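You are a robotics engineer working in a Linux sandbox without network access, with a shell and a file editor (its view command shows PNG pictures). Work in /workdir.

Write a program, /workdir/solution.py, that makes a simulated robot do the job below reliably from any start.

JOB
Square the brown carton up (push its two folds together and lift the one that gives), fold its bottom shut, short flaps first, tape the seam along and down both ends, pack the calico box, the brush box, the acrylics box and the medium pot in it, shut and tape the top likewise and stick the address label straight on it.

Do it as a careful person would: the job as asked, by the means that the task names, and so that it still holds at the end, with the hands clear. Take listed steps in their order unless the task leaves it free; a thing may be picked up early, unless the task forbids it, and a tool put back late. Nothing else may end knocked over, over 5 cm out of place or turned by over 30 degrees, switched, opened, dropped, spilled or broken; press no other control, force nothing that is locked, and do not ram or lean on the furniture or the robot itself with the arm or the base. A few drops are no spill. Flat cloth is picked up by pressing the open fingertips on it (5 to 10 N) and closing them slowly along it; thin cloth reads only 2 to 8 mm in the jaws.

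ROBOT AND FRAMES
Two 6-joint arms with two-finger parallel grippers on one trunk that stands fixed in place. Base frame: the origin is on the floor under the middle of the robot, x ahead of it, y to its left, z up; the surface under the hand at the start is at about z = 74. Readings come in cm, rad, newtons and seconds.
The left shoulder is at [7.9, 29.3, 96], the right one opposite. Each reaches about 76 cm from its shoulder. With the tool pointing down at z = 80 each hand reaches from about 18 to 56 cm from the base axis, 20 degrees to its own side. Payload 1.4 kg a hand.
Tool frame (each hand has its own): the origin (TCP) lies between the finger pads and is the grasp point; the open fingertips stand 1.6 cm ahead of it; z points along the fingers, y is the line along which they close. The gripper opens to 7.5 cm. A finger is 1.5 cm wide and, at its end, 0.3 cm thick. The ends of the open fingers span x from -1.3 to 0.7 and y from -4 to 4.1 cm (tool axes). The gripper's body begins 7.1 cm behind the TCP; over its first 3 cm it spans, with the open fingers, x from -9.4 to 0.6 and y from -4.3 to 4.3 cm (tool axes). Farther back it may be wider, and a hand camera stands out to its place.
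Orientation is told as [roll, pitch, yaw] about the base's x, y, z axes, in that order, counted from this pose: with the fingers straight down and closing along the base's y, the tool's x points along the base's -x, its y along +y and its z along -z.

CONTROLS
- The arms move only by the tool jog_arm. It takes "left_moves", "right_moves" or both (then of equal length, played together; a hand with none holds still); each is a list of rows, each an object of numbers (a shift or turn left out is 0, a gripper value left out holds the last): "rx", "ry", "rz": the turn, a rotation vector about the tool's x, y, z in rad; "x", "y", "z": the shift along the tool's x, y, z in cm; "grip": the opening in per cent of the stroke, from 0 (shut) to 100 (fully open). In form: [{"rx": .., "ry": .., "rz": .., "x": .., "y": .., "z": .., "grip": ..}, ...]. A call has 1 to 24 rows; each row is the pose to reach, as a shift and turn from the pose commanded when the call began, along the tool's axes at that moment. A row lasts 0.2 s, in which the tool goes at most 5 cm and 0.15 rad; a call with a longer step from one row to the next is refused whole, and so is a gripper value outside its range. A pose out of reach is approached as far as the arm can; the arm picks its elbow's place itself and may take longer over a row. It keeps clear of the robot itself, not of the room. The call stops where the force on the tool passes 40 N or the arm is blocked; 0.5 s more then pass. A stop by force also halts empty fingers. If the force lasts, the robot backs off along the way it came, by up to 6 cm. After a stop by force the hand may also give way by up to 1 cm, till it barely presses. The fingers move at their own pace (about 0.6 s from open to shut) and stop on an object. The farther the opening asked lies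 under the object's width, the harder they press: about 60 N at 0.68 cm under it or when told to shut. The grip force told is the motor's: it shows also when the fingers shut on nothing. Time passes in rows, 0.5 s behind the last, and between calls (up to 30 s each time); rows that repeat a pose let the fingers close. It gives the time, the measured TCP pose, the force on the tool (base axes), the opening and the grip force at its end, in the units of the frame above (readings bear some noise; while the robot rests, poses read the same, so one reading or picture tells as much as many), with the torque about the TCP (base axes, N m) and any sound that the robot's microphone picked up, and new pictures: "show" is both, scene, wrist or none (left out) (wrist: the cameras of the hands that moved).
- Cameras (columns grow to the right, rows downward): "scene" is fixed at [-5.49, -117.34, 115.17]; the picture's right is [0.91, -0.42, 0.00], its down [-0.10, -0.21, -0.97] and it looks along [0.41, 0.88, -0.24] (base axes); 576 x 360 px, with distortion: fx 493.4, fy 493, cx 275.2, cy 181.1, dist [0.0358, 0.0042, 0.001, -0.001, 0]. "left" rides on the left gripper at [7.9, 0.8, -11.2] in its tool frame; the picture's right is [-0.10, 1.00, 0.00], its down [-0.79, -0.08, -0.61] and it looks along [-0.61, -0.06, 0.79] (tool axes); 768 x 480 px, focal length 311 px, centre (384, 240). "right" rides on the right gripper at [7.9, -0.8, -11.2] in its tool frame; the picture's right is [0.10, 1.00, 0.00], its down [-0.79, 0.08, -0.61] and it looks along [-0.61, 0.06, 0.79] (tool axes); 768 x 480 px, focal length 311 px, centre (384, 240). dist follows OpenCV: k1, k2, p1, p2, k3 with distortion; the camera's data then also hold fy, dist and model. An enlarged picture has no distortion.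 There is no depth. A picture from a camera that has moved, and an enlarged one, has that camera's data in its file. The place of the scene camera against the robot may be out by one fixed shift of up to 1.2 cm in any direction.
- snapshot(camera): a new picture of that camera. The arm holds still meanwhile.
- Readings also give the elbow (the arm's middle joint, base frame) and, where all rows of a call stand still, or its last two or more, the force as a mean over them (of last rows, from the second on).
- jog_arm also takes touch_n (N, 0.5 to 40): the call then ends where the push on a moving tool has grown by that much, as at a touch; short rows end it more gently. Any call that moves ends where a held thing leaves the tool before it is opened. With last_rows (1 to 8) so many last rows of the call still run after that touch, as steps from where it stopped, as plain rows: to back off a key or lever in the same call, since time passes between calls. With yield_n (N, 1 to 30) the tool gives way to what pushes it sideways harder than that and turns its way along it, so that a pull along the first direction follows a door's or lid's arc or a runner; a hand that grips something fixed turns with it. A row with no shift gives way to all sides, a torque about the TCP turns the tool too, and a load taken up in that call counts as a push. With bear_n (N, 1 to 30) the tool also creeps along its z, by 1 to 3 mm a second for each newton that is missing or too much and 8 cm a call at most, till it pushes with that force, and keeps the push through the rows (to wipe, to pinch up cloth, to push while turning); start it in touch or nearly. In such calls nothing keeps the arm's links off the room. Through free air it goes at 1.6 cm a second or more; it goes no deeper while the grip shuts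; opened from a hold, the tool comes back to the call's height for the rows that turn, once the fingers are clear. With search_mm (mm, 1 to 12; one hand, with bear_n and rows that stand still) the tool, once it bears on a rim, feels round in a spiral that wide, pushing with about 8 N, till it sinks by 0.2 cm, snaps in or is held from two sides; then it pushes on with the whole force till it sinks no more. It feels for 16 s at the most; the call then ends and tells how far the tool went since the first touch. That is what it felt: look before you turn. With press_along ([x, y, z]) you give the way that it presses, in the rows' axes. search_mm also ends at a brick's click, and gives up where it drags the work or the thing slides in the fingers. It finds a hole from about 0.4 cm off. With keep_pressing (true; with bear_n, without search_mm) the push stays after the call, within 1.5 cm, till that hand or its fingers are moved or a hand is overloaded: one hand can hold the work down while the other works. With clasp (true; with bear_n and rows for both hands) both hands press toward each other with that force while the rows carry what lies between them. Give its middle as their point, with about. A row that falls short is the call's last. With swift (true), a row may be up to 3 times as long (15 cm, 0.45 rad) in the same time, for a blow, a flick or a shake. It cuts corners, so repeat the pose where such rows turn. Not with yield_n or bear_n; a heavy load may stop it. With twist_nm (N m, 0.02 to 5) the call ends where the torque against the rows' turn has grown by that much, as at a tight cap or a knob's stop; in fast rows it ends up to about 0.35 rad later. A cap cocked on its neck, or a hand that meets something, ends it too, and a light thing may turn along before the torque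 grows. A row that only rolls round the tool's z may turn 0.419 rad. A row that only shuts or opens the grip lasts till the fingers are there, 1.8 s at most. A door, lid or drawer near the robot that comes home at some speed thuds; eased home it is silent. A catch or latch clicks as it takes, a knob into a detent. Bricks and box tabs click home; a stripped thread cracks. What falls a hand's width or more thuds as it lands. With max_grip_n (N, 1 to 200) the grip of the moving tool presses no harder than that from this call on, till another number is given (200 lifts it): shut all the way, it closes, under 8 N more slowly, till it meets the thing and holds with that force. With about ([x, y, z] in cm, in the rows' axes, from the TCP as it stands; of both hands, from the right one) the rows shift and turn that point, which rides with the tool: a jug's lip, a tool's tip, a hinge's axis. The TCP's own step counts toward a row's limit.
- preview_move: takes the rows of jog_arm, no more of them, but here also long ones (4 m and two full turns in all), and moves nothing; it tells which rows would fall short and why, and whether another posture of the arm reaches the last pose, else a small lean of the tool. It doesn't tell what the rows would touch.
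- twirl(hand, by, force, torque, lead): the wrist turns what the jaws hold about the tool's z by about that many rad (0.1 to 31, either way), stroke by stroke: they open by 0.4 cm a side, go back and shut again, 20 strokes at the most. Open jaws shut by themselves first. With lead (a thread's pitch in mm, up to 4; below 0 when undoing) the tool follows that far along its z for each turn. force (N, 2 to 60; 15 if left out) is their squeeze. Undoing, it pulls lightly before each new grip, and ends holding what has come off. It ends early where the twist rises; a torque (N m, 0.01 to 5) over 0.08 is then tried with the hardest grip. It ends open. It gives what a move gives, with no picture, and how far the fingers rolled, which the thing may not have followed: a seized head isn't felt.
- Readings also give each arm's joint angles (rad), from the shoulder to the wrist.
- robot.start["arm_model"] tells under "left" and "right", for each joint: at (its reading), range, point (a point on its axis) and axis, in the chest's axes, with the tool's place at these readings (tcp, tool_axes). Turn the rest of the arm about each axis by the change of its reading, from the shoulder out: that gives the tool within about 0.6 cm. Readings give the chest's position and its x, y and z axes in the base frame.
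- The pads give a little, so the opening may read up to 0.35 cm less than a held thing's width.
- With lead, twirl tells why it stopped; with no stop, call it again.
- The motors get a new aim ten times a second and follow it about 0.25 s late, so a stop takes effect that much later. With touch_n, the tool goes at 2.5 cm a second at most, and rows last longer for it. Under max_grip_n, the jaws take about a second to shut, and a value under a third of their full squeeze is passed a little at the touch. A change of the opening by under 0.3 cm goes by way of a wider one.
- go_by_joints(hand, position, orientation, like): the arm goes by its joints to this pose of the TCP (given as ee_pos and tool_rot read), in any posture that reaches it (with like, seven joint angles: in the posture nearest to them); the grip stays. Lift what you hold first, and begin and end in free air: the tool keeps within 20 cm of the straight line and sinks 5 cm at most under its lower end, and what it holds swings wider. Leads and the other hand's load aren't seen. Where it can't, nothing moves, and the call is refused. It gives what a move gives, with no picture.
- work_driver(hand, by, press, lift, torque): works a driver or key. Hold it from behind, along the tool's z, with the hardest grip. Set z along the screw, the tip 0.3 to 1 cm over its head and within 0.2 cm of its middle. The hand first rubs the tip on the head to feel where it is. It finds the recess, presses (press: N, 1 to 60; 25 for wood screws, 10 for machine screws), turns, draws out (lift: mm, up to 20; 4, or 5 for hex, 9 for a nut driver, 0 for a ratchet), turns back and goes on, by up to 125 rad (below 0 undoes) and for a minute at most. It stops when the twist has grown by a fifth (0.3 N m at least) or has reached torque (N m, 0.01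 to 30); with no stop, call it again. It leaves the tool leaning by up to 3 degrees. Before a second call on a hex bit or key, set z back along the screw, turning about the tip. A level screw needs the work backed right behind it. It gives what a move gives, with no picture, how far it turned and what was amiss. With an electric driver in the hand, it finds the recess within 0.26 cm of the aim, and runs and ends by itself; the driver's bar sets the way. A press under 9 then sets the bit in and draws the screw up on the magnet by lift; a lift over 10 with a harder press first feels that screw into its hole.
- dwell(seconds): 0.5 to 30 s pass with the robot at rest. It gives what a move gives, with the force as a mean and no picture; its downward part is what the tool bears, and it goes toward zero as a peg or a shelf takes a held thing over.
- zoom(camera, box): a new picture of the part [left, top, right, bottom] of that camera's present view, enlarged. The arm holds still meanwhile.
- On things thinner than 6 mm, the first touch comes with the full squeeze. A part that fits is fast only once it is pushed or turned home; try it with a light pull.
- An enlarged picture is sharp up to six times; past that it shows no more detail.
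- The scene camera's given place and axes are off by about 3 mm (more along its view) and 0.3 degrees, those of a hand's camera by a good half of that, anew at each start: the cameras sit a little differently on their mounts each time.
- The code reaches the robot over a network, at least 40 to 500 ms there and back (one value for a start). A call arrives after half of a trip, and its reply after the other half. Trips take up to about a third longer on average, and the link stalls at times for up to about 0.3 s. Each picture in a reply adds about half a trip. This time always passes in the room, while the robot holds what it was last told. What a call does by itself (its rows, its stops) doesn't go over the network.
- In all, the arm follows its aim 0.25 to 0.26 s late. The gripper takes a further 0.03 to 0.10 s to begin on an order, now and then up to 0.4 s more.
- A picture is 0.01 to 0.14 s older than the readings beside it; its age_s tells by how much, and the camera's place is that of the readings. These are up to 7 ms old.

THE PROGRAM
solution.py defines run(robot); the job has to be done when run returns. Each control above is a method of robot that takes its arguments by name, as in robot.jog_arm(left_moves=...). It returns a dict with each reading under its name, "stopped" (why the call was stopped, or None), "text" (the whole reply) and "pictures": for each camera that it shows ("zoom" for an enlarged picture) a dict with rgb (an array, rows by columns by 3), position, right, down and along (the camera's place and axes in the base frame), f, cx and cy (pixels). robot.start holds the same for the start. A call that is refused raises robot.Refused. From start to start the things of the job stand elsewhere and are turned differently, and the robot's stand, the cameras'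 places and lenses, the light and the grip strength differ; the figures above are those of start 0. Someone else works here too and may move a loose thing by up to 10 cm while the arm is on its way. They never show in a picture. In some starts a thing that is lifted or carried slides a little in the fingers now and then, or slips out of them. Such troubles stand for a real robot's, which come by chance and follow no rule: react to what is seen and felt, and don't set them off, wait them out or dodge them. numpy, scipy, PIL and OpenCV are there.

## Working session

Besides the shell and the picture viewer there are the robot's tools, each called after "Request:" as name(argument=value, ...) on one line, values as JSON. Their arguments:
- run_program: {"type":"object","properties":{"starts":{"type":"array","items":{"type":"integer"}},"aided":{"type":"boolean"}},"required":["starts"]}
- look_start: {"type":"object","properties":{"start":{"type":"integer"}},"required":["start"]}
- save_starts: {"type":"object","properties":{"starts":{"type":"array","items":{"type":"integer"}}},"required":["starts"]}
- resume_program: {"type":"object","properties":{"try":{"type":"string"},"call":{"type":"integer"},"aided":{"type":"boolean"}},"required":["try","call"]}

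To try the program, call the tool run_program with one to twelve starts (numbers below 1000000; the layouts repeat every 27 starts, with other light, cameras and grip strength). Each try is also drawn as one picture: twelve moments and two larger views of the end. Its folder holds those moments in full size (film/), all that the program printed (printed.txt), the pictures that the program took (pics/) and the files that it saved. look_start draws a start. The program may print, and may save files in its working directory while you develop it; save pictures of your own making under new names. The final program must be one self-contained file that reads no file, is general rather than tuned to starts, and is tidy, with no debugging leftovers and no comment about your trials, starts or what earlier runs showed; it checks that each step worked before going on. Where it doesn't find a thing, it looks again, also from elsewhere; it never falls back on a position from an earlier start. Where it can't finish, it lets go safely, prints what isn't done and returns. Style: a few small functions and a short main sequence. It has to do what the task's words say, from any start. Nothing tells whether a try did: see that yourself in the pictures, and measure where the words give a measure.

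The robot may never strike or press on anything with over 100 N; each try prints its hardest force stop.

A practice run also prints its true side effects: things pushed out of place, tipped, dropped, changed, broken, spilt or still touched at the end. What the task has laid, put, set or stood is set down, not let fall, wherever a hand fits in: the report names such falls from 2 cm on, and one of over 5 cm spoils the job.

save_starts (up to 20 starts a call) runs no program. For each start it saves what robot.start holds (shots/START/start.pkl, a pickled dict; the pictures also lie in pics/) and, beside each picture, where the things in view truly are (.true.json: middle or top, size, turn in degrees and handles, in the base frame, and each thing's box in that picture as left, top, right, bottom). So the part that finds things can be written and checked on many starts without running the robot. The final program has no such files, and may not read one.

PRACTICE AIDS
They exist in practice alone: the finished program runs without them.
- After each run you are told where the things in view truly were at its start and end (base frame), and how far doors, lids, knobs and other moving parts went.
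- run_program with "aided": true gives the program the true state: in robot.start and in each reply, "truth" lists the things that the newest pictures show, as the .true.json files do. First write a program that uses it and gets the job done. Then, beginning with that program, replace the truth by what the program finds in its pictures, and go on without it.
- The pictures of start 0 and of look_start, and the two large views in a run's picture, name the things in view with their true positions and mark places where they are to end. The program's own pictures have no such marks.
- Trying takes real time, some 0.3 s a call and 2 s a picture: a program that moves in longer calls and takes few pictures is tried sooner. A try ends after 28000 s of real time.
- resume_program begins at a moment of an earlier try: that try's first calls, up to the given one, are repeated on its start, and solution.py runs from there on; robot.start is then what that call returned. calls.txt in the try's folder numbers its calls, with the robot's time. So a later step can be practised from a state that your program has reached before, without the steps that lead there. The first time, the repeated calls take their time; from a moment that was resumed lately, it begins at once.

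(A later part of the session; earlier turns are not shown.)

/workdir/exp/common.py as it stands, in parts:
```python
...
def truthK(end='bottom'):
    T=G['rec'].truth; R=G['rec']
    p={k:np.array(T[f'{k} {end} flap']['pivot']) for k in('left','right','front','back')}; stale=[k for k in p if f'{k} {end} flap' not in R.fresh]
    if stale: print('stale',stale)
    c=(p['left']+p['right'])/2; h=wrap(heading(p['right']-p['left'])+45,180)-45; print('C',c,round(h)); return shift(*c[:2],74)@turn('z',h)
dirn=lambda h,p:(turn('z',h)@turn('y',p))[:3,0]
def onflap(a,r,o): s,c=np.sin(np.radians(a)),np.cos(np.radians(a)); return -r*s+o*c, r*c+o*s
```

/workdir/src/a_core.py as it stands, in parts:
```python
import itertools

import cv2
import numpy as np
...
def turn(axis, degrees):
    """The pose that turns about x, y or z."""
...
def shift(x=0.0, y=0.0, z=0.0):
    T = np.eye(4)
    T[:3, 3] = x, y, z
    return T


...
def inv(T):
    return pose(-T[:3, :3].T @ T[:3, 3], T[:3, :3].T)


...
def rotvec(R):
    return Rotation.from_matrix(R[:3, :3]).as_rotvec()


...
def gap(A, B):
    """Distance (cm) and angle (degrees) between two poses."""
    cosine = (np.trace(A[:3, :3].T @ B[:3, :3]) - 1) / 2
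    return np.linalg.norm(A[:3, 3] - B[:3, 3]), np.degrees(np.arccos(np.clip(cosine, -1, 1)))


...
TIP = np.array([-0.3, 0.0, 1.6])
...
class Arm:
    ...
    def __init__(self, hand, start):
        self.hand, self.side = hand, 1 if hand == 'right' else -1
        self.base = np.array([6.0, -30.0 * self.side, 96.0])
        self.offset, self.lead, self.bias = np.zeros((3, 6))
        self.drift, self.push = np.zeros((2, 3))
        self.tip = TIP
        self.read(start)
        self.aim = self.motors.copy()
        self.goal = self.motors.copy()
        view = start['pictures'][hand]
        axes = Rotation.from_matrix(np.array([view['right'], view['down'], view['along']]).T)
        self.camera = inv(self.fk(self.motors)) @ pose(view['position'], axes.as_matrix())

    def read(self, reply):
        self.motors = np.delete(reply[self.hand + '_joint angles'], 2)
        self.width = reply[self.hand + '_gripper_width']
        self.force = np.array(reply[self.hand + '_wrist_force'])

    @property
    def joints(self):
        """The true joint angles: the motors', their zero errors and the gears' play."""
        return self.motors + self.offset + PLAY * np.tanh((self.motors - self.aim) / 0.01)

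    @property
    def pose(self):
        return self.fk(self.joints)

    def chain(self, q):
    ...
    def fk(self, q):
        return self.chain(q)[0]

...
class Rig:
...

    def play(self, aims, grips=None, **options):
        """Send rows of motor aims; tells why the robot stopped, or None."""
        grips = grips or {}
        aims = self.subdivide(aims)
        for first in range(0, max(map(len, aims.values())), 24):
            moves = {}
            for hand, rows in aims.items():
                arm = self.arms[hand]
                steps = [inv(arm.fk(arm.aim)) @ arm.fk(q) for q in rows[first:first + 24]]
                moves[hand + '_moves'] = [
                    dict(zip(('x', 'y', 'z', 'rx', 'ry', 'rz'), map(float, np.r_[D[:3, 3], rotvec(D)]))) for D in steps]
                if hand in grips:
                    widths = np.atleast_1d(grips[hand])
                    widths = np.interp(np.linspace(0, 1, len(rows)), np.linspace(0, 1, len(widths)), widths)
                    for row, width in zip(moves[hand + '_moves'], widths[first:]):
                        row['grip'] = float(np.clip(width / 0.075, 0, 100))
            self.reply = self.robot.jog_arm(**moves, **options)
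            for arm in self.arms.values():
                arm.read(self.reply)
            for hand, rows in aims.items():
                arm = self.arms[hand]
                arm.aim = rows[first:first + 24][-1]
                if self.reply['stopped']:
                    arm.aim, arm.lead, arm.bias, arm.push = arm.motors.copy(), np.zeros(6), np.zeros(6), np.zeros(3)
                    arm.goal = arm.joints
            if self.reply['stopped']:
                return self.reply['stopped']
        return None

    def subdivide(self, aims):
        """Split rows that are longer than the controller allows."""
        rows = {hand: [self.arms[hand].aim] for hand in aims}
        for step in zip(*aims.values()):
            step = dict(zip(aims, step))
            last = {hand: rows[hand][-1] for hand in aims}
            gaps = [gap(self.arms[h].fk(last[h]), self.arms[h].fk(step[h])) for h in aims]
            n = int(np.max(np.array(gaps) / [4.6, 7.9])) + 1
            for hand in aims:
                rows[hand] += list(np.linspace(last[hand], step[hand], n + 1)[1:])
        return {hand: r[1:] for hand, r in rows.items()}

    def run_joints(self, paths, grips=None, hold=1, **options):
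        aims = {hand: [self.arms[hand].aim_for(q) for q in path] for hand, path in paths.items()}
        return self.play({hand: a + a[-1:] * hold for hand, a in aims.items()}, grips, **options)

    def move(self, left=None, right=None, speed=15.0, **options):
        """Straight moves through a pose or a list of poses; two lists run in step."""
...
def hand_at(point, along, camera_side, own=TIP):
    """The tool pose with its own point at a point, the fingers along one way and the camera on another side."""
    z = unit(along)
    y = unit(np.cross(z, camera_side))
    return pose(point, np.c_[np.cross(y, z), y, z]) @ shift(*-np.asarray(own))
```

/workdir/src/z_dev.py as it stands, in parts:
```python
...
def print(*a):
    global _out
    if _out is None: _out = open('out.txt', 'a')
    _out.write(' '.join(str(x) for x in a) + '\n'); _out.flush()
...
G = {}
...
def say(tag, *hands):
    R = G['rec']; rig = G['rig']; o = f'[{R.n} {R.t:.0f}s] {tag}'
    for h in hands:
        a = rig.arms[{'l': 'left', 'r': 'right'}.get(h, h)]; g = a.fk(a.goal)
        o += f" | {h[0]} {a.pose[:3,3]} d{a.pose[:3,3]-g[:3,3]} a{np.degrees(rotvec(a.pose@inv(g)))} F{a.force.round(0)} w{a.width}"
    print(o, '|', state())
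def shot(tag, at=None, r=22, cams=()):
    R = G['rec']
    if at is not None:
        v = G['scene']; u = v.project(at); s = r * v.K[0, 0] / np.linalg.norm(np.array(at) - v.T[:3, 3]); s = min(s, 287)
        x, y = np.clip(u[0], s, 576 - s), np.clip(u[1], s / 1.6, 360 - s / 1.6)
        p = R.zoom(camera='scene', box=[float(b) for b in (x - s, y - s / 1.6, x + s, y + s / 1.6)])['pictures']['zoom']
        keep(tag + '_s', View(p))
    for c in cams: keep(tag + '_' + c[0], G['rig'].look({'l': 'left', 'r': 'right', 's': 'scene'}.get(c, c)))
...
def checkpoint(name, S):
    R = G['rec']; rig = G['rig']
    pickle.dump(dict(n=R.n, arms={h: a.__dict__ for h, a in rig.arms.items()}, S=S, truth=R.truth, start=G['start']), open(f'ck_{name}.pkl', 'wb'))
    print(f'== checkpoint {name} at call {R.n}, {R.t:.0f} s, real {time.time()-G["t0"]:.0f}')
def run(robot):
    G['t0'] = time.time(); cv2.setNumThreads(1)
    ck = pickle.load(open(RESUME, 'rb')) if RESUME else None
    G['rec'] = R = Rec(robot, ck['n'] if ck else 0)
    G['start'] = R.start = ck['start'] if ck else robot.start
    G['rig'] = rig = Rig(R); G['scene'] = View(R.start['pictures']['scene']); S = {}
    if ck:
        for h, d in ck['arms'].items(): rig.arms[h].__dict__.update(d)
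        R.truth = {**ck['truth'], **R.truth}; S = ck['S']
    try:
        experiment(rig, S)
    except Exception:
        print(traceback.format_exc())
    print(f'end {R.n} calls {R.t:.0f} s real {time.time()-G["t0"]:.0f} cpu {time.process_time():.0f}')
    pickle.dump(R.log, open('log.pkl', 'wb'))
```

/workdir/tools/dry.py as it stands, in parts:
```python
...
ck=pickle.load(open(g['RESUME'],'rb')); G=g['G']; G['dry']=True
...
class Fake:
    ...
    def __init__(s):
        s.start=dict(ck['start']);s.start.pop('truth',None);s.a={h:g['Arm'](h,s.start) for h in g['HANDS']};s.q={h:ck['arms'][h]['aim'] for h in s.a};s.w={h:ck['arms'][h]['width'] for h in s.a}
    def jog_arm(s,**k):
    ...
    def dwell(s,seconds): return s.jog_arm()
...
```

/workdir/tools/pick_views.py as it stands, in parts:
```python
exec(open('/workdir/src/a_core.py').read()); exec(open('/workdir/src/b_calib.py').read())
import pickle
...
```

Request:
resume_program(try="033_start22", call=79, aided=true)

```text
start 22: the program ran to its end; ended at 156 s after 8 calls; force stops 0; side effects: kit carton left bottom is still touched; kit carton right bottom is still touched; kit carton front bottom is still touched; picture: runs/035_start22/film.png
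truly, at the start (base frame, cm): brown carton middle [47.9, -12.0, 74.2], turned -74.0 degrees; calico box middle [40.2, 4.0, 75.8], turned 16.0 degrees; brown carton inside top [43.8, -13.2, 81.8], turned -74.0 degrees; brush box middle [38.2, 10.7, 75.0], turned 16.0 degrees; acrylics box middle [27.9, 18.3, 75.7], turned -150.0 degrees; medium pot middle [46.8, 27.6, 75.9], turned 43.0 degrees; address label middle [56.1, 14.8, 81.5], turned -74.0 degrees; brown carton left bottom flap middle [39.0, -10.9, 74.8], turned to 0.0 degrees (shut 90.0, open 0.0); brown carton front bottom flap middle [39.6, -14.4, 74.2], turned to 0.0 degrees (shut 90.0, open 0.0); brown carton left wall middle [46.9, -8.7, 74.8], turned to 2.0 degrees (shut 90.0, open 0.0); brown carton back bottom flap middle [43.7, -28.8, 75.1], turned to 0.0 degrees (shut 90.0, open 0.0); label feeder middle [59.8, 15.8, 77.7], turned -74.0 degrees; brown carton left top flap middle [54.8, -6.4, 74.8], turned to 0.0 degrees (shut 90.0, open 0.0); brown carton right bottom flap middle [45.1, -32.1, 74.4], turned to -0.0 degrees (shut 90.0, open 0.0); brown carton back wall middle [52.0, -26.4, 75.1], turned to 178.0 degrees (shut 90.0, open 0.0); brown carton front top flap middle [56.2, -9.7, 74.2], turned to 0.0 degrees (shut 90.0, open 0.0)
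truly, at the end (base frame, cm): brown carton middle [41.0, -21.2, 86.4], turned -46.0 degrees; acrylics box middle [27.9, 18.3, 75.7], turned -150.0 degrees; brown carton right bottom flap middle [51.3, -21.0, 90.0], turned to 102.0 degrees (shut 90.0, open 0.0); brown carton left bottom flap middle [41.2, -10.2, 90.6], turned to 93.2 degrees (shut 90.0, open 0.0); brown carton front bottom flap middle [42.6, -19.6, 94.3], turned to 36.5 degrees (shut 90.0, open 0.0); brown carton right wall middle [54.1, -23.6, 86.4], turned to 92.4 degrees (shut 90.0, open 0.0); brown carton left wall middle [38.4, -7.6, 86.4], turned to 92.4 degrees (shut 90.0, open 0.0); brown carton back bottom flap middle [51.4, -10.0, 95.0], turned to 0.9 degrees (shut 90.0, open 0.0); brown carton back wall middle [51.5, -10.0, 86.4], turned to 87.6 degrees (shut 90.0, open 0.0); brown carton right top flap middle [54.1, -23.6, 78.2], turned to -0.0 degrees (shut 90.0, open 0.0); brown carton front top flap middle [40.9, -21.3, 77.8], turned to -1.8 degrees (shut 90.0, open 0.0); brown carton left top flap middle [38.4, -7.6, 78.1], turned to -0.0 degrees (shut 90.0, open 0.0); carton leaflet middle [82.1, -12.1, 87.3], turned -74.0 degrees; red tape gun middle [62.5, -49.0, 76.9], turned 26.0 degrees; label feeder middle [59.8, 15.8, 77.7], turned -74.0 degrees
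truly, parts that move: brown carton left bottom flap turns from 90 (shut) to 0 (open) degrees: 0 at the start, 0 to 118.3 on the way, 93.2 at the end; brown carton front bottom flap turns from 90 (shut) to 0 (open) degrees: 0 at the start, 0 to 37.8 on the way, 36.5 at the end; brown carton left wall turns from 90 (shut) to 0 (open) degrees: 2 at the start, 2 to 92.4 on the way, 92.4 at the end; brown carton back bottom flap turns from 90 (shut) to 0 (open) degrees: 0 at the start, 0 to 0.9 on the way, 0.9 at the end; brown carton left top flap turns from 90 (shut) to 0 (open) degrees: 0 at the start, 0 to 0 on the way, -0 at the end; brown carton right bottom flap turns from 90 (shut) to 0 (open) degrees: -0 at the start, -0 to 102.2 on the way, 102 at the end; brown carton back wall turns from 90 (shut) to 0 (open) degrees: 178 at the start, 87.6 to 178 on the way, 87.6 at the end; brown carton front top flap turns from 90 (shut) to 0 (open) degrees: 0 at the start, -1.8 to 0 on the way, -1.8 at the end
```

```bash
cd /workdir && ./show 2 560
```

```text
04:40:01
## runs/035_start22
[83 150s] roll | l [ 35.7 -14.8  92.3] d[-0.7  0.  -0.4] a[ 1.5 -0.6 -1.8] F[-1. -3.  5.] w5.41 | r [ 49.8 -19.3  91.4] d[ 0.1 -0.2 -0.6] a[-2.   0.1 -0.5] F[ 0. -1.  2.] w0.0 | C[41.0, -22.1, 86.4] y-41 t90 W 92 88 92 B l111 r101 f14 b1 T l-0 r-0 f-0 b1?
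[87 155s] roll | l [ 35.9 -14.5  93.1] d[-1.9 -1.3  0.8] a[-2.5 -0.6 -5. ] F[-3. -4.  8.] w2.54 | r [ 49.7 -18.9  91.3] d[-0.   0.2 -0.7] a[-1.4  0.5 -1.2] F[1. 1. 3.] w0.0 | C[41.0, -21.3, 86.4] y-46 t90 W 92 88 92 B l90 r102 f38 b1 T l-0 r-0 f-2 b1?
== checkpoint f at call 87, 155 s, real 12
end 87 calls 155 s real 12 cpu 1
```

View /workdir/tmp/a.png

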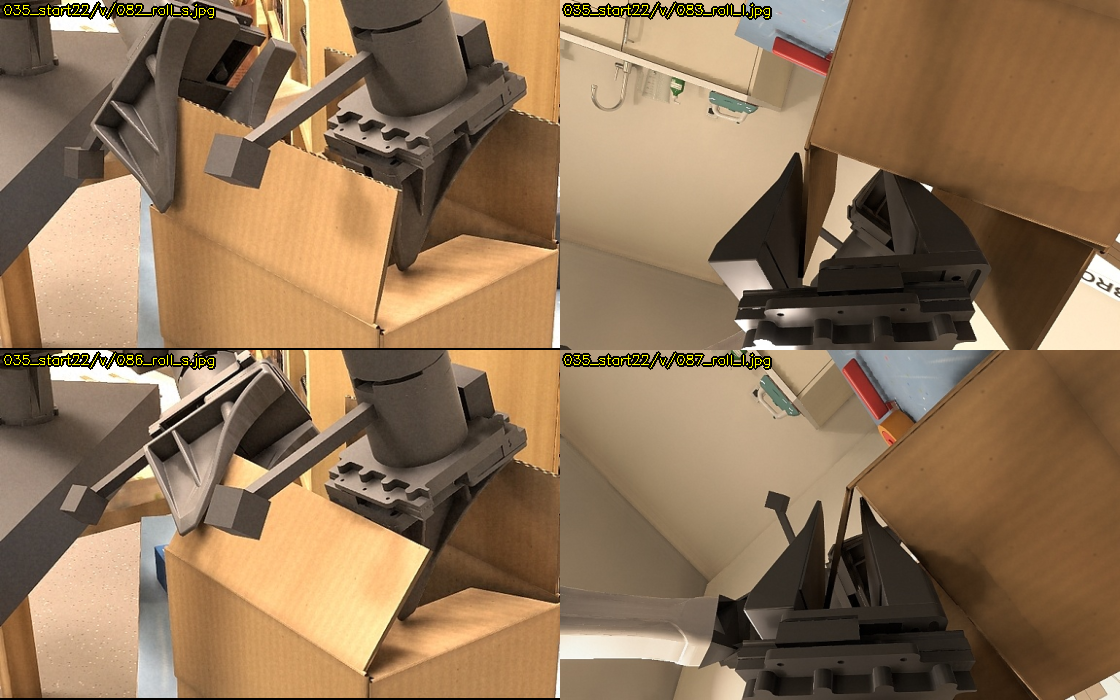

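```bash
cd /workdir
cat > exp/e23.py <<'E'
def experiment(rig,S):
    C=S['C']=shift(45.2,-16,74)@turn('z',-41); L,R=rig.left,rig.right; at=[45,-14,92]; H=16.8
    def K(s,l=0): G['carton']=(C@shift(z=12.3),(s,l))
    def P(a,r,o,y): u,z=onflap(a,r,o); return np.array([11+u,y,H+z])
    def Q(a,x,r=5.8,o=0.9): u,z=onflap(a,r,o); return np.array([x,7.5+u,H+.4+z])
    nrm=lambda a,s: C[:3,:3]@[0,-s*np.cos(np.radians(a)),-np.sin(np.radians(a))]
    left=lambda a: C@hand_at(P(a,4.8,0.6,-7.2)*[-1,1,1],dirn(0,30),[0,0,-1],[0.5,0,1.6])
    roll=lambda r: C@shift(0,-6.8,H)@turn('x',-r)@shift(0,6.8,-H)@inv(C)@left(97)
    right=lambda a: C@hand_at(P(a,5.5,0.7,np.interp(a,[0,90],[0,1.5])),dirn(90,np.interp(a,[0,90,130],[40,68,75])),[0,-1,0])
    lright=lambda a,o=0.9: C@hand_at(Q(a,4,o=o)*[1,-1,1],dirn(80,55),[0,0,-1])
    lleft=lambda a: C@hand_at(Q(a,-4),dirn(-40,np.interp(a,[0,90],[15,40])),[0,0,-1])
    K(0)
    rig.move([shift(-2,2,2)@left(-30),left(-20)],[shift(z=4)@right(-30),right(-20)],grips=dict(left=7.5,right=0),hold=3); say('pre')
    K(60); rig.move([left(a) for a in range(-10,61,10)],[right(a) for a in range(-10,61,10)],speed=6,hold=0); say('60')
    K(100); L.push=np.array([0,0,-5.]); R.push=np.array([0,0,-5.])
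    rig.move([left(a) for a in (70,80,90,97)],[right(a) for a in range(70,101,10)],speed=6); say('100','l','r')
    rig.move([roll(r) for r in (0,0,0,0,0,0)],grips=dict(left=[7.5,1.8]),hold=0); shot('shut',at,22); say('shut','l','r')
    rig.move([roll(r) for r in range(5,66,5)],speed=6,hold=2); shot('roll',at,22,cams='l'); say('roll','l','r'); checkpoint('roll',S)
    G['carton']=None
    rig.move(right=[right(100)@shift(z=-9),lright(50,4),lright(50)]); R.push=6*nrm(60,-1); rig.move(right=lright(58),speed=5); shot('take',at,22); say('take','l','r')
    L.push=np.zeros(3); rig.move(C@shift(-7,0,1)@inv(C)@roll(60),grips=dict(left=2.5),speed=8); say('out','l')
    R.push=7*nrm(90,-1)
    rig.move([C@shift(-12,4,3)@inv(C)@roll(30),C@shift(-10,2)@inv(C)@lleft(-15),lleft(-15)],[lright(70),lright(85),lright(95)],grips=dict(left=0),hold=3); shot('pre',at,22); say('pre','l','r')
    a0=-10
    for top in(30,60,95):
        L.push=6*nrm(top,1); rig.move([lleft(a) for a in range(a0+5,top+1,5)],speed=8); a0=top; say(f'{top}','l','r')
    shot('held',at,22); rig.robot.dwell(seconds=3); say('held','l','r'); checkpoint('held',S)
    L.push=R.push=np.zeros(3); up=shift(z=8)
    rig.move([lleft(50),up@lleft(40)],[lright(50),up@lright(40)]); shot('b',at,22); say('back'); S['C']=truthK()
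    checkpoint('long',S)
E
./mk exp/e23.py runs/024_start22/ck_stand.pkl
```

```text
04:40:28
   [75] !! rE 0.6 finA-ufar
[75 0s] pre | C[39.6, -2
   [78] !! lE -0.0 finB-urgt
[79 0s] shut | l [ 35.2 
   [80] !! lE -0.7 finB-urgt
   [81] !! lE -0.6 finA-wnear
[83 0s] roll | l [ 35.9 
   [92] !! LR 2.6 body-body
[92 0s] 95 | l [ 43.1 -1
   [94] !! LR 2.6 body-body
[94 0s] held | l [ 43.1 
stale ['left', 'right', 'front', 'back']
C [ 45.2 -16.   90.8] -41
end 96 calls 0 s real 1 cpu 2
```

Request:
resume_program(try="024_start22", call=74, aided=true)

```text
start 22: the program ran to its end; ended at 178 s after 22 calls; force stops 0; side effects: kit carton front bottom is still touched; picture: runs/036_start22/film.png
truly, at the start (base frame, cm): brown carton middle [47.9, -12.0, 74.2], turned -74.0 degrees; calico box middle [40.2, 4.0, 75.8], turned 16.0 degrees; brown carton inside top [43.8, -13.2, 81.8], turned -74.0 degrees; brush box middle [38.2, 10.7, 75.0], turned 16.0 degrees; acrylics box middle [27.9, 18.3, 75.7], turned -150.0 degrees; medium pot middle [46.8, 27.6, 75.9], turned 43.0 degrees; address label middle [56.1, 14.8, 81.5], turned -74.0 degrees; brown carton left bottom flap middle [39.0, -10.9, 74.8], turned to 0.0 degrees (shut 90.0, open 0.0); brown carton front bottom flap middle [39.6, -14.4, 74.2], turned to 0.0 degrees (shut 90.0, open 0.0); brown carton left wall middle [46.9, -8.7, 74.8], turned to 2.0 degrees (shut 90.0, open 0.0); brown carton back bottom flap middle [43.7, -28.8, 75.1], turned to 0.0 degrees (shut 90.0, open 0.0); label feeder middle [59.8, 15.8, 77.7], turned -74.0 degrees; brown carton left top flap middle [54.8, -6.4, 74.8], turned to 0.0 degrees (shut 90.0, open 0.0); brown carton right bottom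 flap middle [45.1, -32.1, 74.4], turned to -0.0 degrees (shut 90.0, open 0.0); brown carton back wall middle [52.0, -26.4, 75.1], turned to 178.0 degrees (shut 90.0, open 0.0); brown carton front top flap middle [56.2, -9.7, 74.2], turned to 0.0 degrees (shut 90.0, open 0.0)
truly, at the end (base frame, cm): brown carton middle [47.0, -17.7, 100.9], turned -76.0 degrees; calico box middle [40.1, 9.9, 75.8], turned 8.0 degrees; brush box middle [38.2, 13.1, 75.0], turned 8.0 degrees; acrylics box middle [27.9, 18.3, 75.7], turned -150.0 degrees; medium pot middle [46.8, 27.6, 75.9], turned 43.0 degrees; address label middle [56.1, 14.8, 81.5], turned -74.0 degrees; brown carton left bottom flap middle [51.7, -7.3, 101.6], turned to 86.0 degrees (shut 90.0, open 0.0); brown carton front bottom flap middle [45.7, -13.3, 108.1], turned to 10.2 degrees (shut 90.0, open 0.0); brown carton left wall middle [52.1, -6.4, 95.7], turned to 87.9 degrees (shut 90.0, open 0.0); brown carton right bottom flap middle [54.7, -19.0, 110.9], turned to 64.0 degrees (shut 90.0, open 0.0); brown carton right wall middle [56.7, -24.8, 107.6], turned to 87.9 degrees (shut 90.0, open 0.0); brown carton front top flap middle [48.9, -21.9, 93.6], turned to -0.1 degrees (shut 90.0, open 0.0); brown carton right top flap middle [58.5, -28.9, 100.6], turned to -0.0 degrees (shut 90.0, open 0.0); brown carton left top flap middle [53.9, -10.5, 88.8], turned to 0.6 degrees (shut 90.0, open 0.0); brown carton back bottom flap middle [59.9, -9.4, 109.7], turned to -1.2 degrees (shut 90.0, open 0.0); brown carton back wall middle [61.8, -13.6, 102.4], turned to 92.1 degrees (shut 90.0, open 0.0)
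truly, parts that move: brown carton left bottom flap turns from 90 (shut) to 0 (open) degrees: 0 at the start, 0 to 114 on the way, 86 at the end; brown carton front bottom flap turns from 90 (shut) to 0 (open) degrees: 0 at the start, -1.5 to 47 on the way, 10.2 at the end; brown carton left wall turns from 90 (shut) to 0 (open) degrees: 2 at the start, 2 to 92.4 on the way, 87.9 at the end; brown carton back bottom flap turns from 90 (shut) to 0 (open) degrees: 0 at the start, -3.2 to 0.9 on the way, -1.2 at the end; brown carton left top flap turns from 90 (shut) to 0 (open) degrees: 0 at the start, 0 to 0.6 on the way, 0.6 at the end; brown carton right bottom flap turns from 90 (shut) to 0 (open) degrees: -0 at the start, -0 to 108.5 on the way, 64 at the end; brown carton back wall turns from 90 (shut) to 0 (open) degrees: 178 at the start, 87.6 to 178 on the way, 92.1 at the end; brown carton front top flap turns from 90 (shut) to 0 (open) degrees: 0 at the start, -0.6 to 2.4 on the way, -0.1 at the end
```

```bash
cd /workdir && ./show 3 480
```

```text
04:41:48
## runs/036_start22
[75 141s] pre | C[39.6, -21.2, 86.4] y-41 t90 W 83 97 83 B l0 r1 f0 b1 T l-0? r-0 f-0 b1
[76 143s] 60 | C[41.9, -22.0, 86.4] y-36 t90 W 86 94 86 B l34 r30 f0 b0 T l-0? r-0 f-0 b1
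[77 145s] 100 | l [ 35.8 -16.   91.3] d[ 0.8  0.6 -0.7] a[ 2.4 -1.4 -0.9] F[ 0. -1.  5.] w7.46 | r [ 50.6 -19.9  91.7] d[ 0.8 -0.8 -0.3] a[-2.3 -1.5 -0.9] F[ 0. -2.  3.] w0.0 | C[41.9, -21.9, 86.4] y-36 t90 W 90 90 90 B l108 r100 f-2 b-2 T l-0? r-0 f-1 b1
[79 147s] shut | l [ 35.5 -16.1  91.1] d[ 0.5  0.5 -0.9] a[ 2.1 -1.1 -1.1] F[ 0. -1.  5.] w1.78 | r [ 50.3 -19.8  91.6] d[ 0.5 -0.8 -0.3] a[-2.4 -0.8 -1. ] F[-1. -1.  3.] w0.0 | C[41.7, -21.8, 86.4] y-37 t90 W 90 90 90 B l114 r100 f-2 b-1 T l-0? r-0 f-0 b0
   [81] !! stopped in row 4 (left hand): the held thing left the tool; the commanded pose is now the measured one
[83 154s] roll | l [ 35.5 -15.6  92.9] d[0. 0. 0.] a[0. 0. 0.] F[-3.  1.  5.] w1.82 | r [ 49.9 -19.1  90.9] d[ 0.1 -0.  -1. ] a[-1.9  0.8 -1.4] F[0. 1. 2.] w0.0 | C[40.5, -22.0, 86.5] y-45 t90 W 92 88 92 B l89 r108 f47 b-3 T l-0 r-0 f2 b-0
== checkpoint roll at call 83, 154 s, real 18
[86 158s] take | l [ 36.6 -15.2  92.9] d[1.2 0.4 0. ] a[ 0.8 -2.1  2.5] F[0. 1. 3.] w1.78 | r [ 45.4 -22.1  94.9] d[ 0.1 -0.4 -1.3] a[-1.1 -0.5 -1. ] F[-3. -3.  4.] w0.0 | C[42.0, -21.3, 86.5] y-42 t90 W 90 90 90 B l89 r87 f46 b-1 T l-0 r-0 f0 b6
[87 160s] out | l [ 32.2 -10.9  93.1] d[1.7 0.2 0.4] a[ 0.4 -5.2  3.1] F[ 4. -2. -0.] w2.51 | C[38.1, -16.4, 86.4] y-38 t90 W 87 93 87 B l90 r82 f38 b-1 T l0 r-0 f-0 b1
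[89 165s] pre | l [47.7 -3.1 95.3] d[-0.7  1.2 -1.4] a[ 1.9  3.6 -0. ] F[-6.  8. -0.] w0.26 | r [ 45.9 -23.9  90. ] d[-0.3 -3.3 -2.7] a[-4.8  3.4 -9. ] F[ 3. -7. -0.] w0.0 | C[49.7, -12.1, 90.5] y-81 t81 W 87 93 87 B l88 r67 f13 b-1 T l1 r-0 f-0 b0
[90 168s] 30 | l [44.8 -5.2 94.2] d[-0.7  2.5 -2.8] a[5.3 7.8 4.2] F[-2. 12.  0.] w0.26 | r [ 44.9 -25.4  89.1] d[-1.3 -4.8 -3.6] a[ -7.1   6.  -11.8] F[ -0. -11.  -1.] w0.0 | C[47.8, -13.8, 89.2] y-74 t83 W 87 93 87 B l88 r67 f13 b-1 T l1 r-0 f-0 b0
[91 170s] 60 | l [44.2 -5.8 93. ] d[ 0.3  3.9 -2.5] a[6.9 6.8 6.6] F[-3. 16.  6.] w0.26 | r [ 44.8 -25.5  89.1] d[-1.4 -4.9 -3.7] a[ -7.4   6.2 -12. ] F[  0. -11.  -1.] w0.0 | C[47.7, -14.5, 88.3] y-72 t82 W 87 93 87 B l88 r67 f13 b-1 T l1 r-0 f-0 b0
[92 172s] 95 | l [44.2 -6.  92.8] d[1.2 4.7 0.5] a[5.6 3.8 8.1] F[-4. 16. 17.] w0.26 | r [ 44.9 -25.8  89. ] d[-1.4 -5.3 -3.8] a[ -7.8   6.3 -12.7] F[  1. -11.  -1.] w0.0 | C[47.8, -14.7, 88.2] y-72 t82 W 88 92 88 B l86 r64 f10 b-1 T l1 r-0 f-0 b0
[94 176s] held | l [44.2 -6.  92.8] d[1.2 4.7 0.5] a[5.6 3.8 8.1] F[-4. 16. 17.] w0.26 | r [ 44.9 -25.8  89. ] d[-1.4 -5.3 -3.8] a[ -7.8   6.3 -12.7] F[  1. -11.  -1.] w0.0 | C[47.8, -14.7, 88.2] y-72 t81 W 88 92 88 B l86 r64 f10 b-1 T l1 r-0 f-0 b0
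== checkpoint held at call 94, 176 s, real 43
[96 178s] back | C[47.0, -17.7, 100.9] y-76 t85 W 88 92 88 B l86 r64 f10 b-1 T l1 r-0 f-0 b0
C [ 53.4 -13.5 105.3] -76
== checkpoint long at call 96, 178 s, real 47
end 96 calls 178 s real 47 cpu 1
```

View /workdir/tmp/a.png

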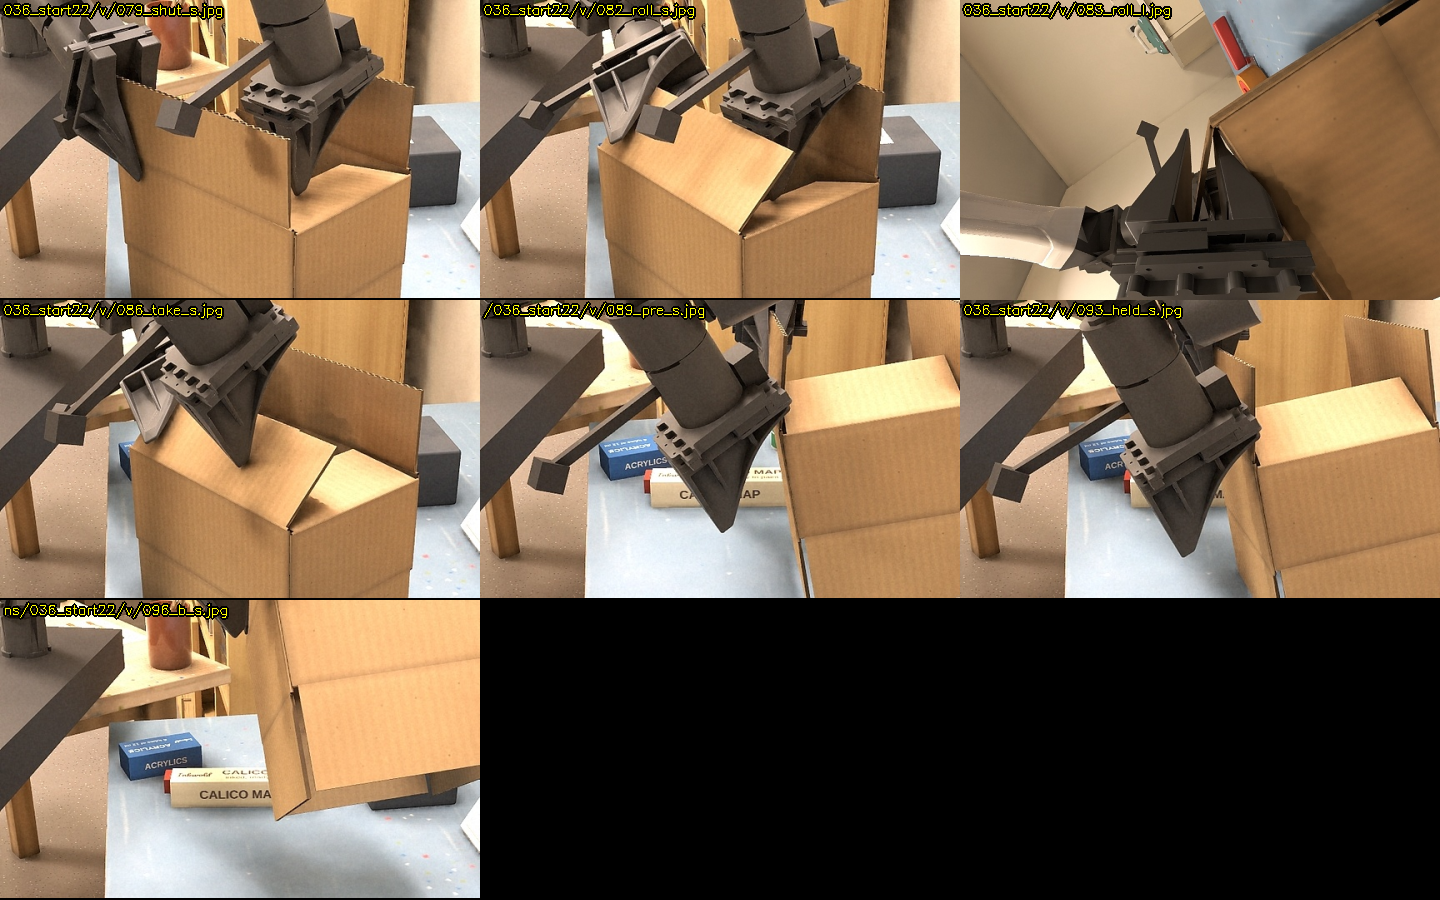

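```bash
cd /workdir && cat > exp/e24.py <<'E'
def experiment(rig,S):
    L,R=rig.left,rig.right
    r=lambda z: hand_at([38,-36,z],[0,0,-1],[-1,0,0]); l=lambda z: hand_at([33,30,z],[0,0,-1],[-1,0,0])
    rig.move([l(88),l(77)],[r(88),r(77)],grips=dict(left=0,right=0)); R.push=np.array([0,0,-22.]); rig.move(right=r(74),speed=4); say('press','r')
    print(rig.move(l(68),touch_n=5)); say('touch','l','r')
    rig.move(l(77)); say('up','l','r')
    print(rig.move(l(60),speed=5)); say('force','l','r'); rig.robot.dwell(seconds=1)
    rig.move(l(77)); say('up','l','r')
    R.push=np.zeros(3); rig.move(right=r(78),hold=3); say('free','r')
E
./mk exp/e24.py runs/008_start22/ck_cal.pkl
```

```text
04:42:21
   [18] !! lT -2.5 finA-table
None
   [20] !! lT -10.5 finA-table / lE -1.4 j5-medium pot
None
   [21] !! lE -1.4 j5-medium pot / lT -10.5 finA-table
   [22] !! lT -5.0 finA-table
[22 0s] up | l [32.7 30.
end 23 calls 0 s real 0 cpu 1
```

Request:
resume_program(try="008_start22", call=15, aided=true)

```text
start 22: the program ran to its end; ended at 37 s after 8 calls; force stops 1, the hardest at 46 N; side effects: none; picture: runs/037_start22/film.png
truly, at the start (base frame, cm): brown carton middle [47.9, -12.0, 74.2], turned -74.0 degrees; calico box middle [40.2, 4.0, 75.8], turned 16.0 degrees; brown carton inside top [43.8, -13.2, 81.8], turned -74.0 degrees; brush box middle [38.2, 10.7, 75.0], turned 16.0 degrees; acrylics box middle [27.9, 18.3, 75.7], turned -150.0 degrees; medium pot middle [46.8, 27.6, 75.9], turned 43.0 degrees; address label middle [56.1, 14.8, 81.5], turned -74.0 degrees; brown carton left bottom flap middle [39.0, -10.9, 74.8], turned to 0.0 degrees (shut 90.0, open 0.0); brown carton front bottom flap middle [39.6, -14.4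, 74.2], turned to 0.0 degrees (shut 90.0, open 0.0); brown carton left wall middle [46.9, -8.7, 74.8], turned to 2.0 degrees (shut 90.0, open 0.0); brown carton back bottom flap middle [43.7, -28.8, 75.1], turned to 0.0 degrees (shut 90.0, open 0.0); label feeder middle [59.8, 15.8, 77.7], turned -74.0 degrees; brown carton left top flap middle [54.8, -6.4, 74.8], turned to 0.0 degrees (shut 90.0, open 0.0); brown carton right bottom flap middle [45.1, -32.1, 74.4], turned to -0.0 degrees (shut 90.0, open 0.0); brown carton back wall middle [52.0, -26.4, 75.1], turned to 178.0 degrees (shut 90.0, open 0.0); brown carton front top flap middle [56.2, -9.7, 74.2], turned to 0.0 degrees (shut 90.0, open 0.0)
truly, at the end (base frame, cm): brown carton middle [47.9, -12.0, 74.2], turned -74.0 degrees; calico box middle [40.2, 4.0, 75.8], turned 16.0 degrees; brown carton inside top [43.8, -13.2, 81.8], turned -74.0 degrees; brush box middle [38.2, 10.7, 75.0], turned 16.0 degrees; acrylics box middle [27.9, 18.3, 75.7], turned -150.0 degrees; medium pot middle [46.8, 27.6, 75.9], turned 43.0 degrees; address label middle [56.1, 14.8, 81.5], turned -74.0 degrees; brown carton right bottom flap middle [45.1, -32.1, 74.4], turned to -0.0 degrees (shut 90.0, open 0.0); brown carton back bottom flap middle [43.7, -28.8, 75.1], turned to 0.0 degrees (shut 90.0, open 0.0); brown carton right wall middle [53.0, -29.8, 74.4], turned to 2.0 degrees (shut 90.0, open 0.0); brown carton back wall middle [52.0, -26.4, 75.1], turned to 178.0 degrees (shut 90.0, open 0.0); brown carton front bottom flap middle [39.6, -14.4, 74.2], turned to 0.0 degrees (shut 90.0, open 0.0); brown carton right top flap middle [60.9, -27.5, 74.4], turned to -0.0 degrees (shut 90.0, open 0.0); brown carton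 back top flap middle [60.3, -24.1, 75.1], turned to 0.0 degrees (shut 90.0, open 0.0); brown carton left bottom flap middle [39.0, -10.9, 74.8], turned to 0.0 degrees (shut 90.0, open 0.0); red tape gun middle [61.5, -48.8, 76.9], turned 26.0 degrees
truly, parts that move: brown carton left bottom flap turns from 90 (shut) to 0 (open) degrees: 0 at the start, 0 to 0 on the way, 0 at the end; brown carton front bottom flap turns from 90 (shut) to 0 (open) degrees: 0 at the start, 0 to 0 on the way, 0 at the end; brown carton left wall turns from 90 (shut) to 0 (open) degrees: 2 at the start, 2 to 2 on the way, 2 at the end; brown carton back bottom flap turns from 90 (shut) to 0 (open) degrees: 0 at the start, 0 to 0 on the way, 0 at the end; brown carton left top flap turns from 90 (shut) to 0 (open) degrees: 0 at the start, 0 to 0 on the way, 0 at the end; brown carton right bottom flap turns from 90 (shut) to 0 (open) degrees: -0 at the start, -0 to -0 on the way, -0 at the end; brown carton back wall turns from 90 (shut) to 0 (open) degrees: 178 at the start, 178 to 178 on the way, 178 at the end; brown carton front top flap turns from 90 (shut) to 0 (open) degrees: 0 at the start, 0 to 0 on the way, 0 at the end
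```

```bash
cd /workdir && ./show 3 480 | cut -c1-210
```

```text
04:43:07
## runs/037_start22
[17 26s] press | r [ 36.2 -35.8  75.1] d[-1.5  0.2 -0.5] a[-0.7  2.7 -1.1] F[-2. -0. 23.] w0.0 | C[47.9, -12.0, 74.2] y-74 t0 W 2 178 2 B l0 r-0 f0 b0 T l0? r-0 f0? b0
   [18] !! stopped in row 2 (left hand): the force on the tool changed by as much as was asked; the commanded pose now lies on the row's line, as far along as the tool got
stopped in row 2 (left hand): the force on the tool changed by as much as was asked; the commanded pose now lies on the row's line, as far along as the tool got
[18 28s] touch | l [32.2 30.1 75.6] d[0. 0. 0.] a[0. 0. 0.] F[ 0. -0.  3.] w0.0 | r [ 36.3 -35.8  75.5] d[-1.4  0.2 -0.1] a[-0.9  2.7 -1.2] F[-0.  0.  6.] w0.0 | C[47.9, -12.0, 74.2] y-74 t0 W 2 178 2 B l0 r-0 
[19 30s] up | l [32.9 30.1 78.9] d[0.2 0.1 0.3] a[ 0.  -0.6 -0.5] F[-0.  0. -1.] w0.0 | r [ 36.3 -35.8  75.5] d[-1.4  0.2 -0.1] a[-0.9  2.7 -1.2] F[-0. -0.  3.] w0.0 | C[47.9, -12.0, 74.2] y-74 t0 W 2 178 2 B l
   [20] !! stopped in row 9 (left hand): the force on the tool passed its limit at 46 N (the readings are from after the stop); the commanded pose is now the measured one
stopped in row 9 (left hand): the force on the tool passed its limit at 46 N (the readings are from after the stop); the commanded pose is now the measured one
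[20 32s] force | l [31.9 30.1 75.6] d[0. 0. 0.] a[0. 0. 0.] F[2. 0. 5.] w0.0 | r [ 36.3 -35.8  75.5] d[-1.4  0.2 -0.1] a[-0.9  2.7 -1.2] F[ 0. -1.  1.] w0.0 | C[47.9, -12.0, 74.2] y-74 t0 W 2 178 2 B l0 r-0 f0 
[22 35s] up | l [33.  30.  78.6] d[0.3 0.  0. ] a[-0.2 -1.   1.2] F[ 1.  0. -0.] w0.0 | r [ 36.2 -35.8  75.5] d[-1.5  0.2 -0.1] a[-0.9  2.7 -1.2] F[0. 0. 0.] w0.0 | C[47.9, -12.0, 74.2] y-74 t0 W 2 178 2 B l0 r
[23 37s] free | r [ 38.3 -36.2  83.9] d[ 0.6 -0.2  4.3] a[-1.5  0.1 -1. ] F[-0.  1. -1.] w0.0 | C[47.9, -12.0, 74.2] y-74 t0 W 2? 178 2 B l0 r-0 f0 b0 T l0? r-0 f0? b0
end 23 calls 37 s real 9 cpu 1
```

```bash
cd /workdir && python3 - <<'E'
s=open('src/a_core.py').read()
a=s.index("    def play(self"); b=s.index("    def run_joints")
s=s[:a]+'''    def play(self, aims, grips=None, **options):
        """Run rows of motor aims, with jaw widths spread over them; tells what blocked the robot, or None."""
        count = max(map(len, aims.values()))
        rows = [{hand: [aims[hand][i] if hand in aims else arm.aim, None] for hand, arm in self.arms.items()}
                for i in range(count)]
        for hand, widths in (grips or {}).items():
            widths = np.atleast_1d(widths)
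            for row, s in zip(rows, np.linspace(0, 1, count)):
                row[hand][1] = np.interp(s, np.linspace(0, 1, len(widths)), widths)
        for hand, arm in self.arms.items():
            arm.aim = rows[-1][hand][0]
        while rows:
            rows = self.subdivide(rows)
            hands = [hand for hand, arm in self.arms.items() if hand in aims or np.any(arm.sent != arm.aim)]
            stopped = self.send(rows[:24], hands, **options)
            if not stopped:
                rows = rows[24:]
            elif 'left the tool' in stopped:
                done = re.search(r'row (\\d+)', stopped)
                rows = rows[min(int(done[1]) if done else 24, len(rows)) - 1:]
            else:
                for hand in aims:
                    self.arms[hand].relax()
                return stopped
        return None

    def send(self, rows, hands, **options):
        moves = {hand + '_moves': [self.arms[hand].row(*row[hand]) for row in rows] for hand in hands}
        self.reply = self.robot.jog_arm(**moves, **options)
        for hand, arm in self.arms.items():
            arm.read(self.reply)
            arm.sent = arm.motors if self.reply['stopped'] else rows[-1][hand][0]
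        return self.reply['stopped']

    def subdivide(self, rows):
        """Split rows that are longer than the controller allows."""
        short, last = [], {hand: arm.sent for hand, arm in self.arms.items()}
        for row in rows:
            gaps = [gap(arm.fk(last[hand]), arm.fk(row[hand][0])) for hand, arm in self.arms.items()]
            n = int(np.max(np.array(gaps) / [4.6, 7.9])) + 1
            short += [{hand: [q + (last[hand] - q) * i / n, width] for hand, (q, width) in row.items()}
                      for i in reversed(range(n))]
            last = {hand: row[hand][0] for hand in row}
        return short

'''+s[b:]
s=s.replace('''        self.offset, self.lead, self.bias = np.zeros((3, 6))
        self.drift, self.push = np.zeros((2, 3))
        self.tip = TIP
        self.read(start)
        self.aim = self.motors.copy()
        self.goal = self.motors.copy()
''','''        self.offset, self.drift, self.tip = np.zeros(6), np.zeros(3), TIP
        self.read(start)
        self.sent = self.motors
        self.relax()
''')
s=s.replace('''    @property
    def joints(self):''','''    def relax(self):
        """Aim at where the arm is."""
        self.aim, self.goal = self.motors, self.joints
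        self.lead, self.bias, self.push = np.zeros(6), np.zeros(6), np.zeros(3)

    def row(self, aim, width):
        step = inv(self.fk(self.sent)) @ self.fk(aim)
        row = dict(zip(('x', 'y', 'z', 'rx', 'ry', 'rz'), map(float, np.r_[step[:3, 3], rotvec(step)])))
        return row if width is None else dict(row, grip=float(np.clip(width / 0.075, 0, 100)))

    @property
    def joints(self):''')
s=s.replace("np.tanh((self.motors - self.aim) / 0.01)","np.tanh((self.motors - self.sent) / 0.01)").replace("import itertools\n","import itertools\nimport re\n")
open('src/a_core.py','w').write(s)
s=open('src/z_dev.py').read()
s=s.replace("for h, d in ck['arms'].items(): rig.arms[h].__dict__.update(d)","for h, d in ck['arms'].items(): rig.arms[h].__dict__.update({'sent': d['aim'], **d})")
open('src/z_dev.py','w').write(s)
s=open('tools/dry.py').read()
s=s.replace("ck['arms'][h]['aim'] for h in s.a}","ck['arms'][h].get('sent',ck['arms'][h]['aim']) for h in s.a}")
open('tools/dry.py','w').write(s)
E
cat > exp/e23.py <<'E'
def experiment(rig,S):
    C=S['C']=shift(45.2,-16,74)@turn('z',-41); L,R=rig.left,rig.right; at=[45,-14,92]; H=16.8
    def K(s,l=0): G['carton']=(C@shift(z=12.3),(s,l))
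    def P(a,r,o,y): u,z=onflap(a,r,o); return np.array([11+u,y,H+z])
    def Q(a,x,r=5.8,o=0.9): u,z=onflap(a,r,o); return np.array([x,7.5+u,H+.4+z])
    nrm=lambda a,s: C[:3,:3]@[0,-s*np.cos(np.radians(a)),-np.sin(np.radians(a))]
    left=lambda a: C@hand_at(P(a,4.6,0.6,-7.4)*[-1,1,1],dirn(0,30),[0,0,-1],[0.5,0,1.6])
    roll=lambda r,up=0: C@shift(0,-7.2,H)@turn('x',-r)@shift(0,7.2,up-H)@inv(C)@left(95)
    right=lambda a: C@hand_at(P(a,5.5,0.7,np.interp(a,[0,90],[-1,1.5])),dirn(90,np.interp(a,[0,90,130],[40,68,75])),[0,-1,0])
    lright=lambda a,up=0: C@shift(z=up)@hand_at(Q(a,1.5,7.5,.35)*[1,-1,1],dirn(90,28),[0,0,-1],[0.6,0,-0.6])
    lleft=lambda a: C@hand_at(Q(a,-4),dirn(-40,np.interp(a,[0,90],[15,40])),[0,0,-1])
    K(0)
    rig.move([shift(-2,2,2)@left(-30),left(-20)],[shift(z=4)@right(-30),right(-20)],grips=dict(left=7.5,right=0),hold=3); say('pre')
    K(60); rig.move([left(a) for a in range(-10,61,10)],[right(a) for a in range(-10,61,10)],speed=6,hold=0); say('60')
    K(100); L.push=np.array([0,0,-5.]); R.push=np.array([0,0,-6.])
    rig.move([left(a) for a in (70,80,90,95)],[right(a) for a in range(70,101,10)],speed=6); say('100','l','r')
    rig.move([roll(r) for r in (0,0,0,0,0,0)],grips=dict(left=[7.5,1.8]),hold=0); say('shut','l','r')
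    rig.move([roll(r,np.interp(r,[35,65],[0,1])) for r in range(5,66,5)],speed=6,hold=2); shot('roll',at,22); say('roll','l','r'); checkpoint('roll',S)
    G['carton']=None
    rig.move(right=[right(100)@shift(z=-9),lright(50,3),lright(50)]); R.push=np.array([0,0,-6.]); rig.move(right=lright(50),speed=5); shot('take',at,22); say('take','l','r')
    L.push=np.zeros(3); rig.move(roll(45,2.8),grips=dict(left=3.0),speed=8,hold=3); shot('free',at,22,cams='l');say('free','l')
    rig.move(roll(45,2.8)@shift(z=-7),speed=8); say('out','l')
    R.push=np.array([0,0,-8.])
    rig.move([C@shift(-12,4,3)@inv(C)@roll(30,3),C@shift(-10,2)@inv(C)@lleft(-15),lleft(-15)],[lright(65),lright(80),lright(92)],grips=dict(left=0),hold=3); shot('pre',at,22); say('pre','l','r'); checkpoint('pre',S)
    a0=-10
    for top in(30,60,95):
        L.push=6*nrm(top,1); rig.move([lleft(a) for a in range(a0+5,top+1,5)],speed=8); a0=top; say(f'{top}','l','r')
    shot('held',at,22); rig.robot.dwell(seconds=3); say('held','l','r'); checkpoint('held',S)
E
./mk exp/e23.py runs/024_start22/ck_stand.pkl
```

```text
04:43:31
   [75] !! rE 0.6 finA-ufar
[75 0s] pre | C[39.6, -2
   [78] !! lE 0.2 finB-urgt
[78 0s] shut | l [ 34.9 
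   [79] !! lE -0.7 finB-urgt
   [80] !! lE -0.5 body-ulft
[81 0s] roll | l [ 36.3 
   [93] !! LR 1.9 finA-body
[93 0s] 95 | l [ 43.1 -1
   [95] !! LR 2.0 finA-body
[95 0s] held | l [ 43.1 
end 95 calls 0 s real 2 cpu 2
```

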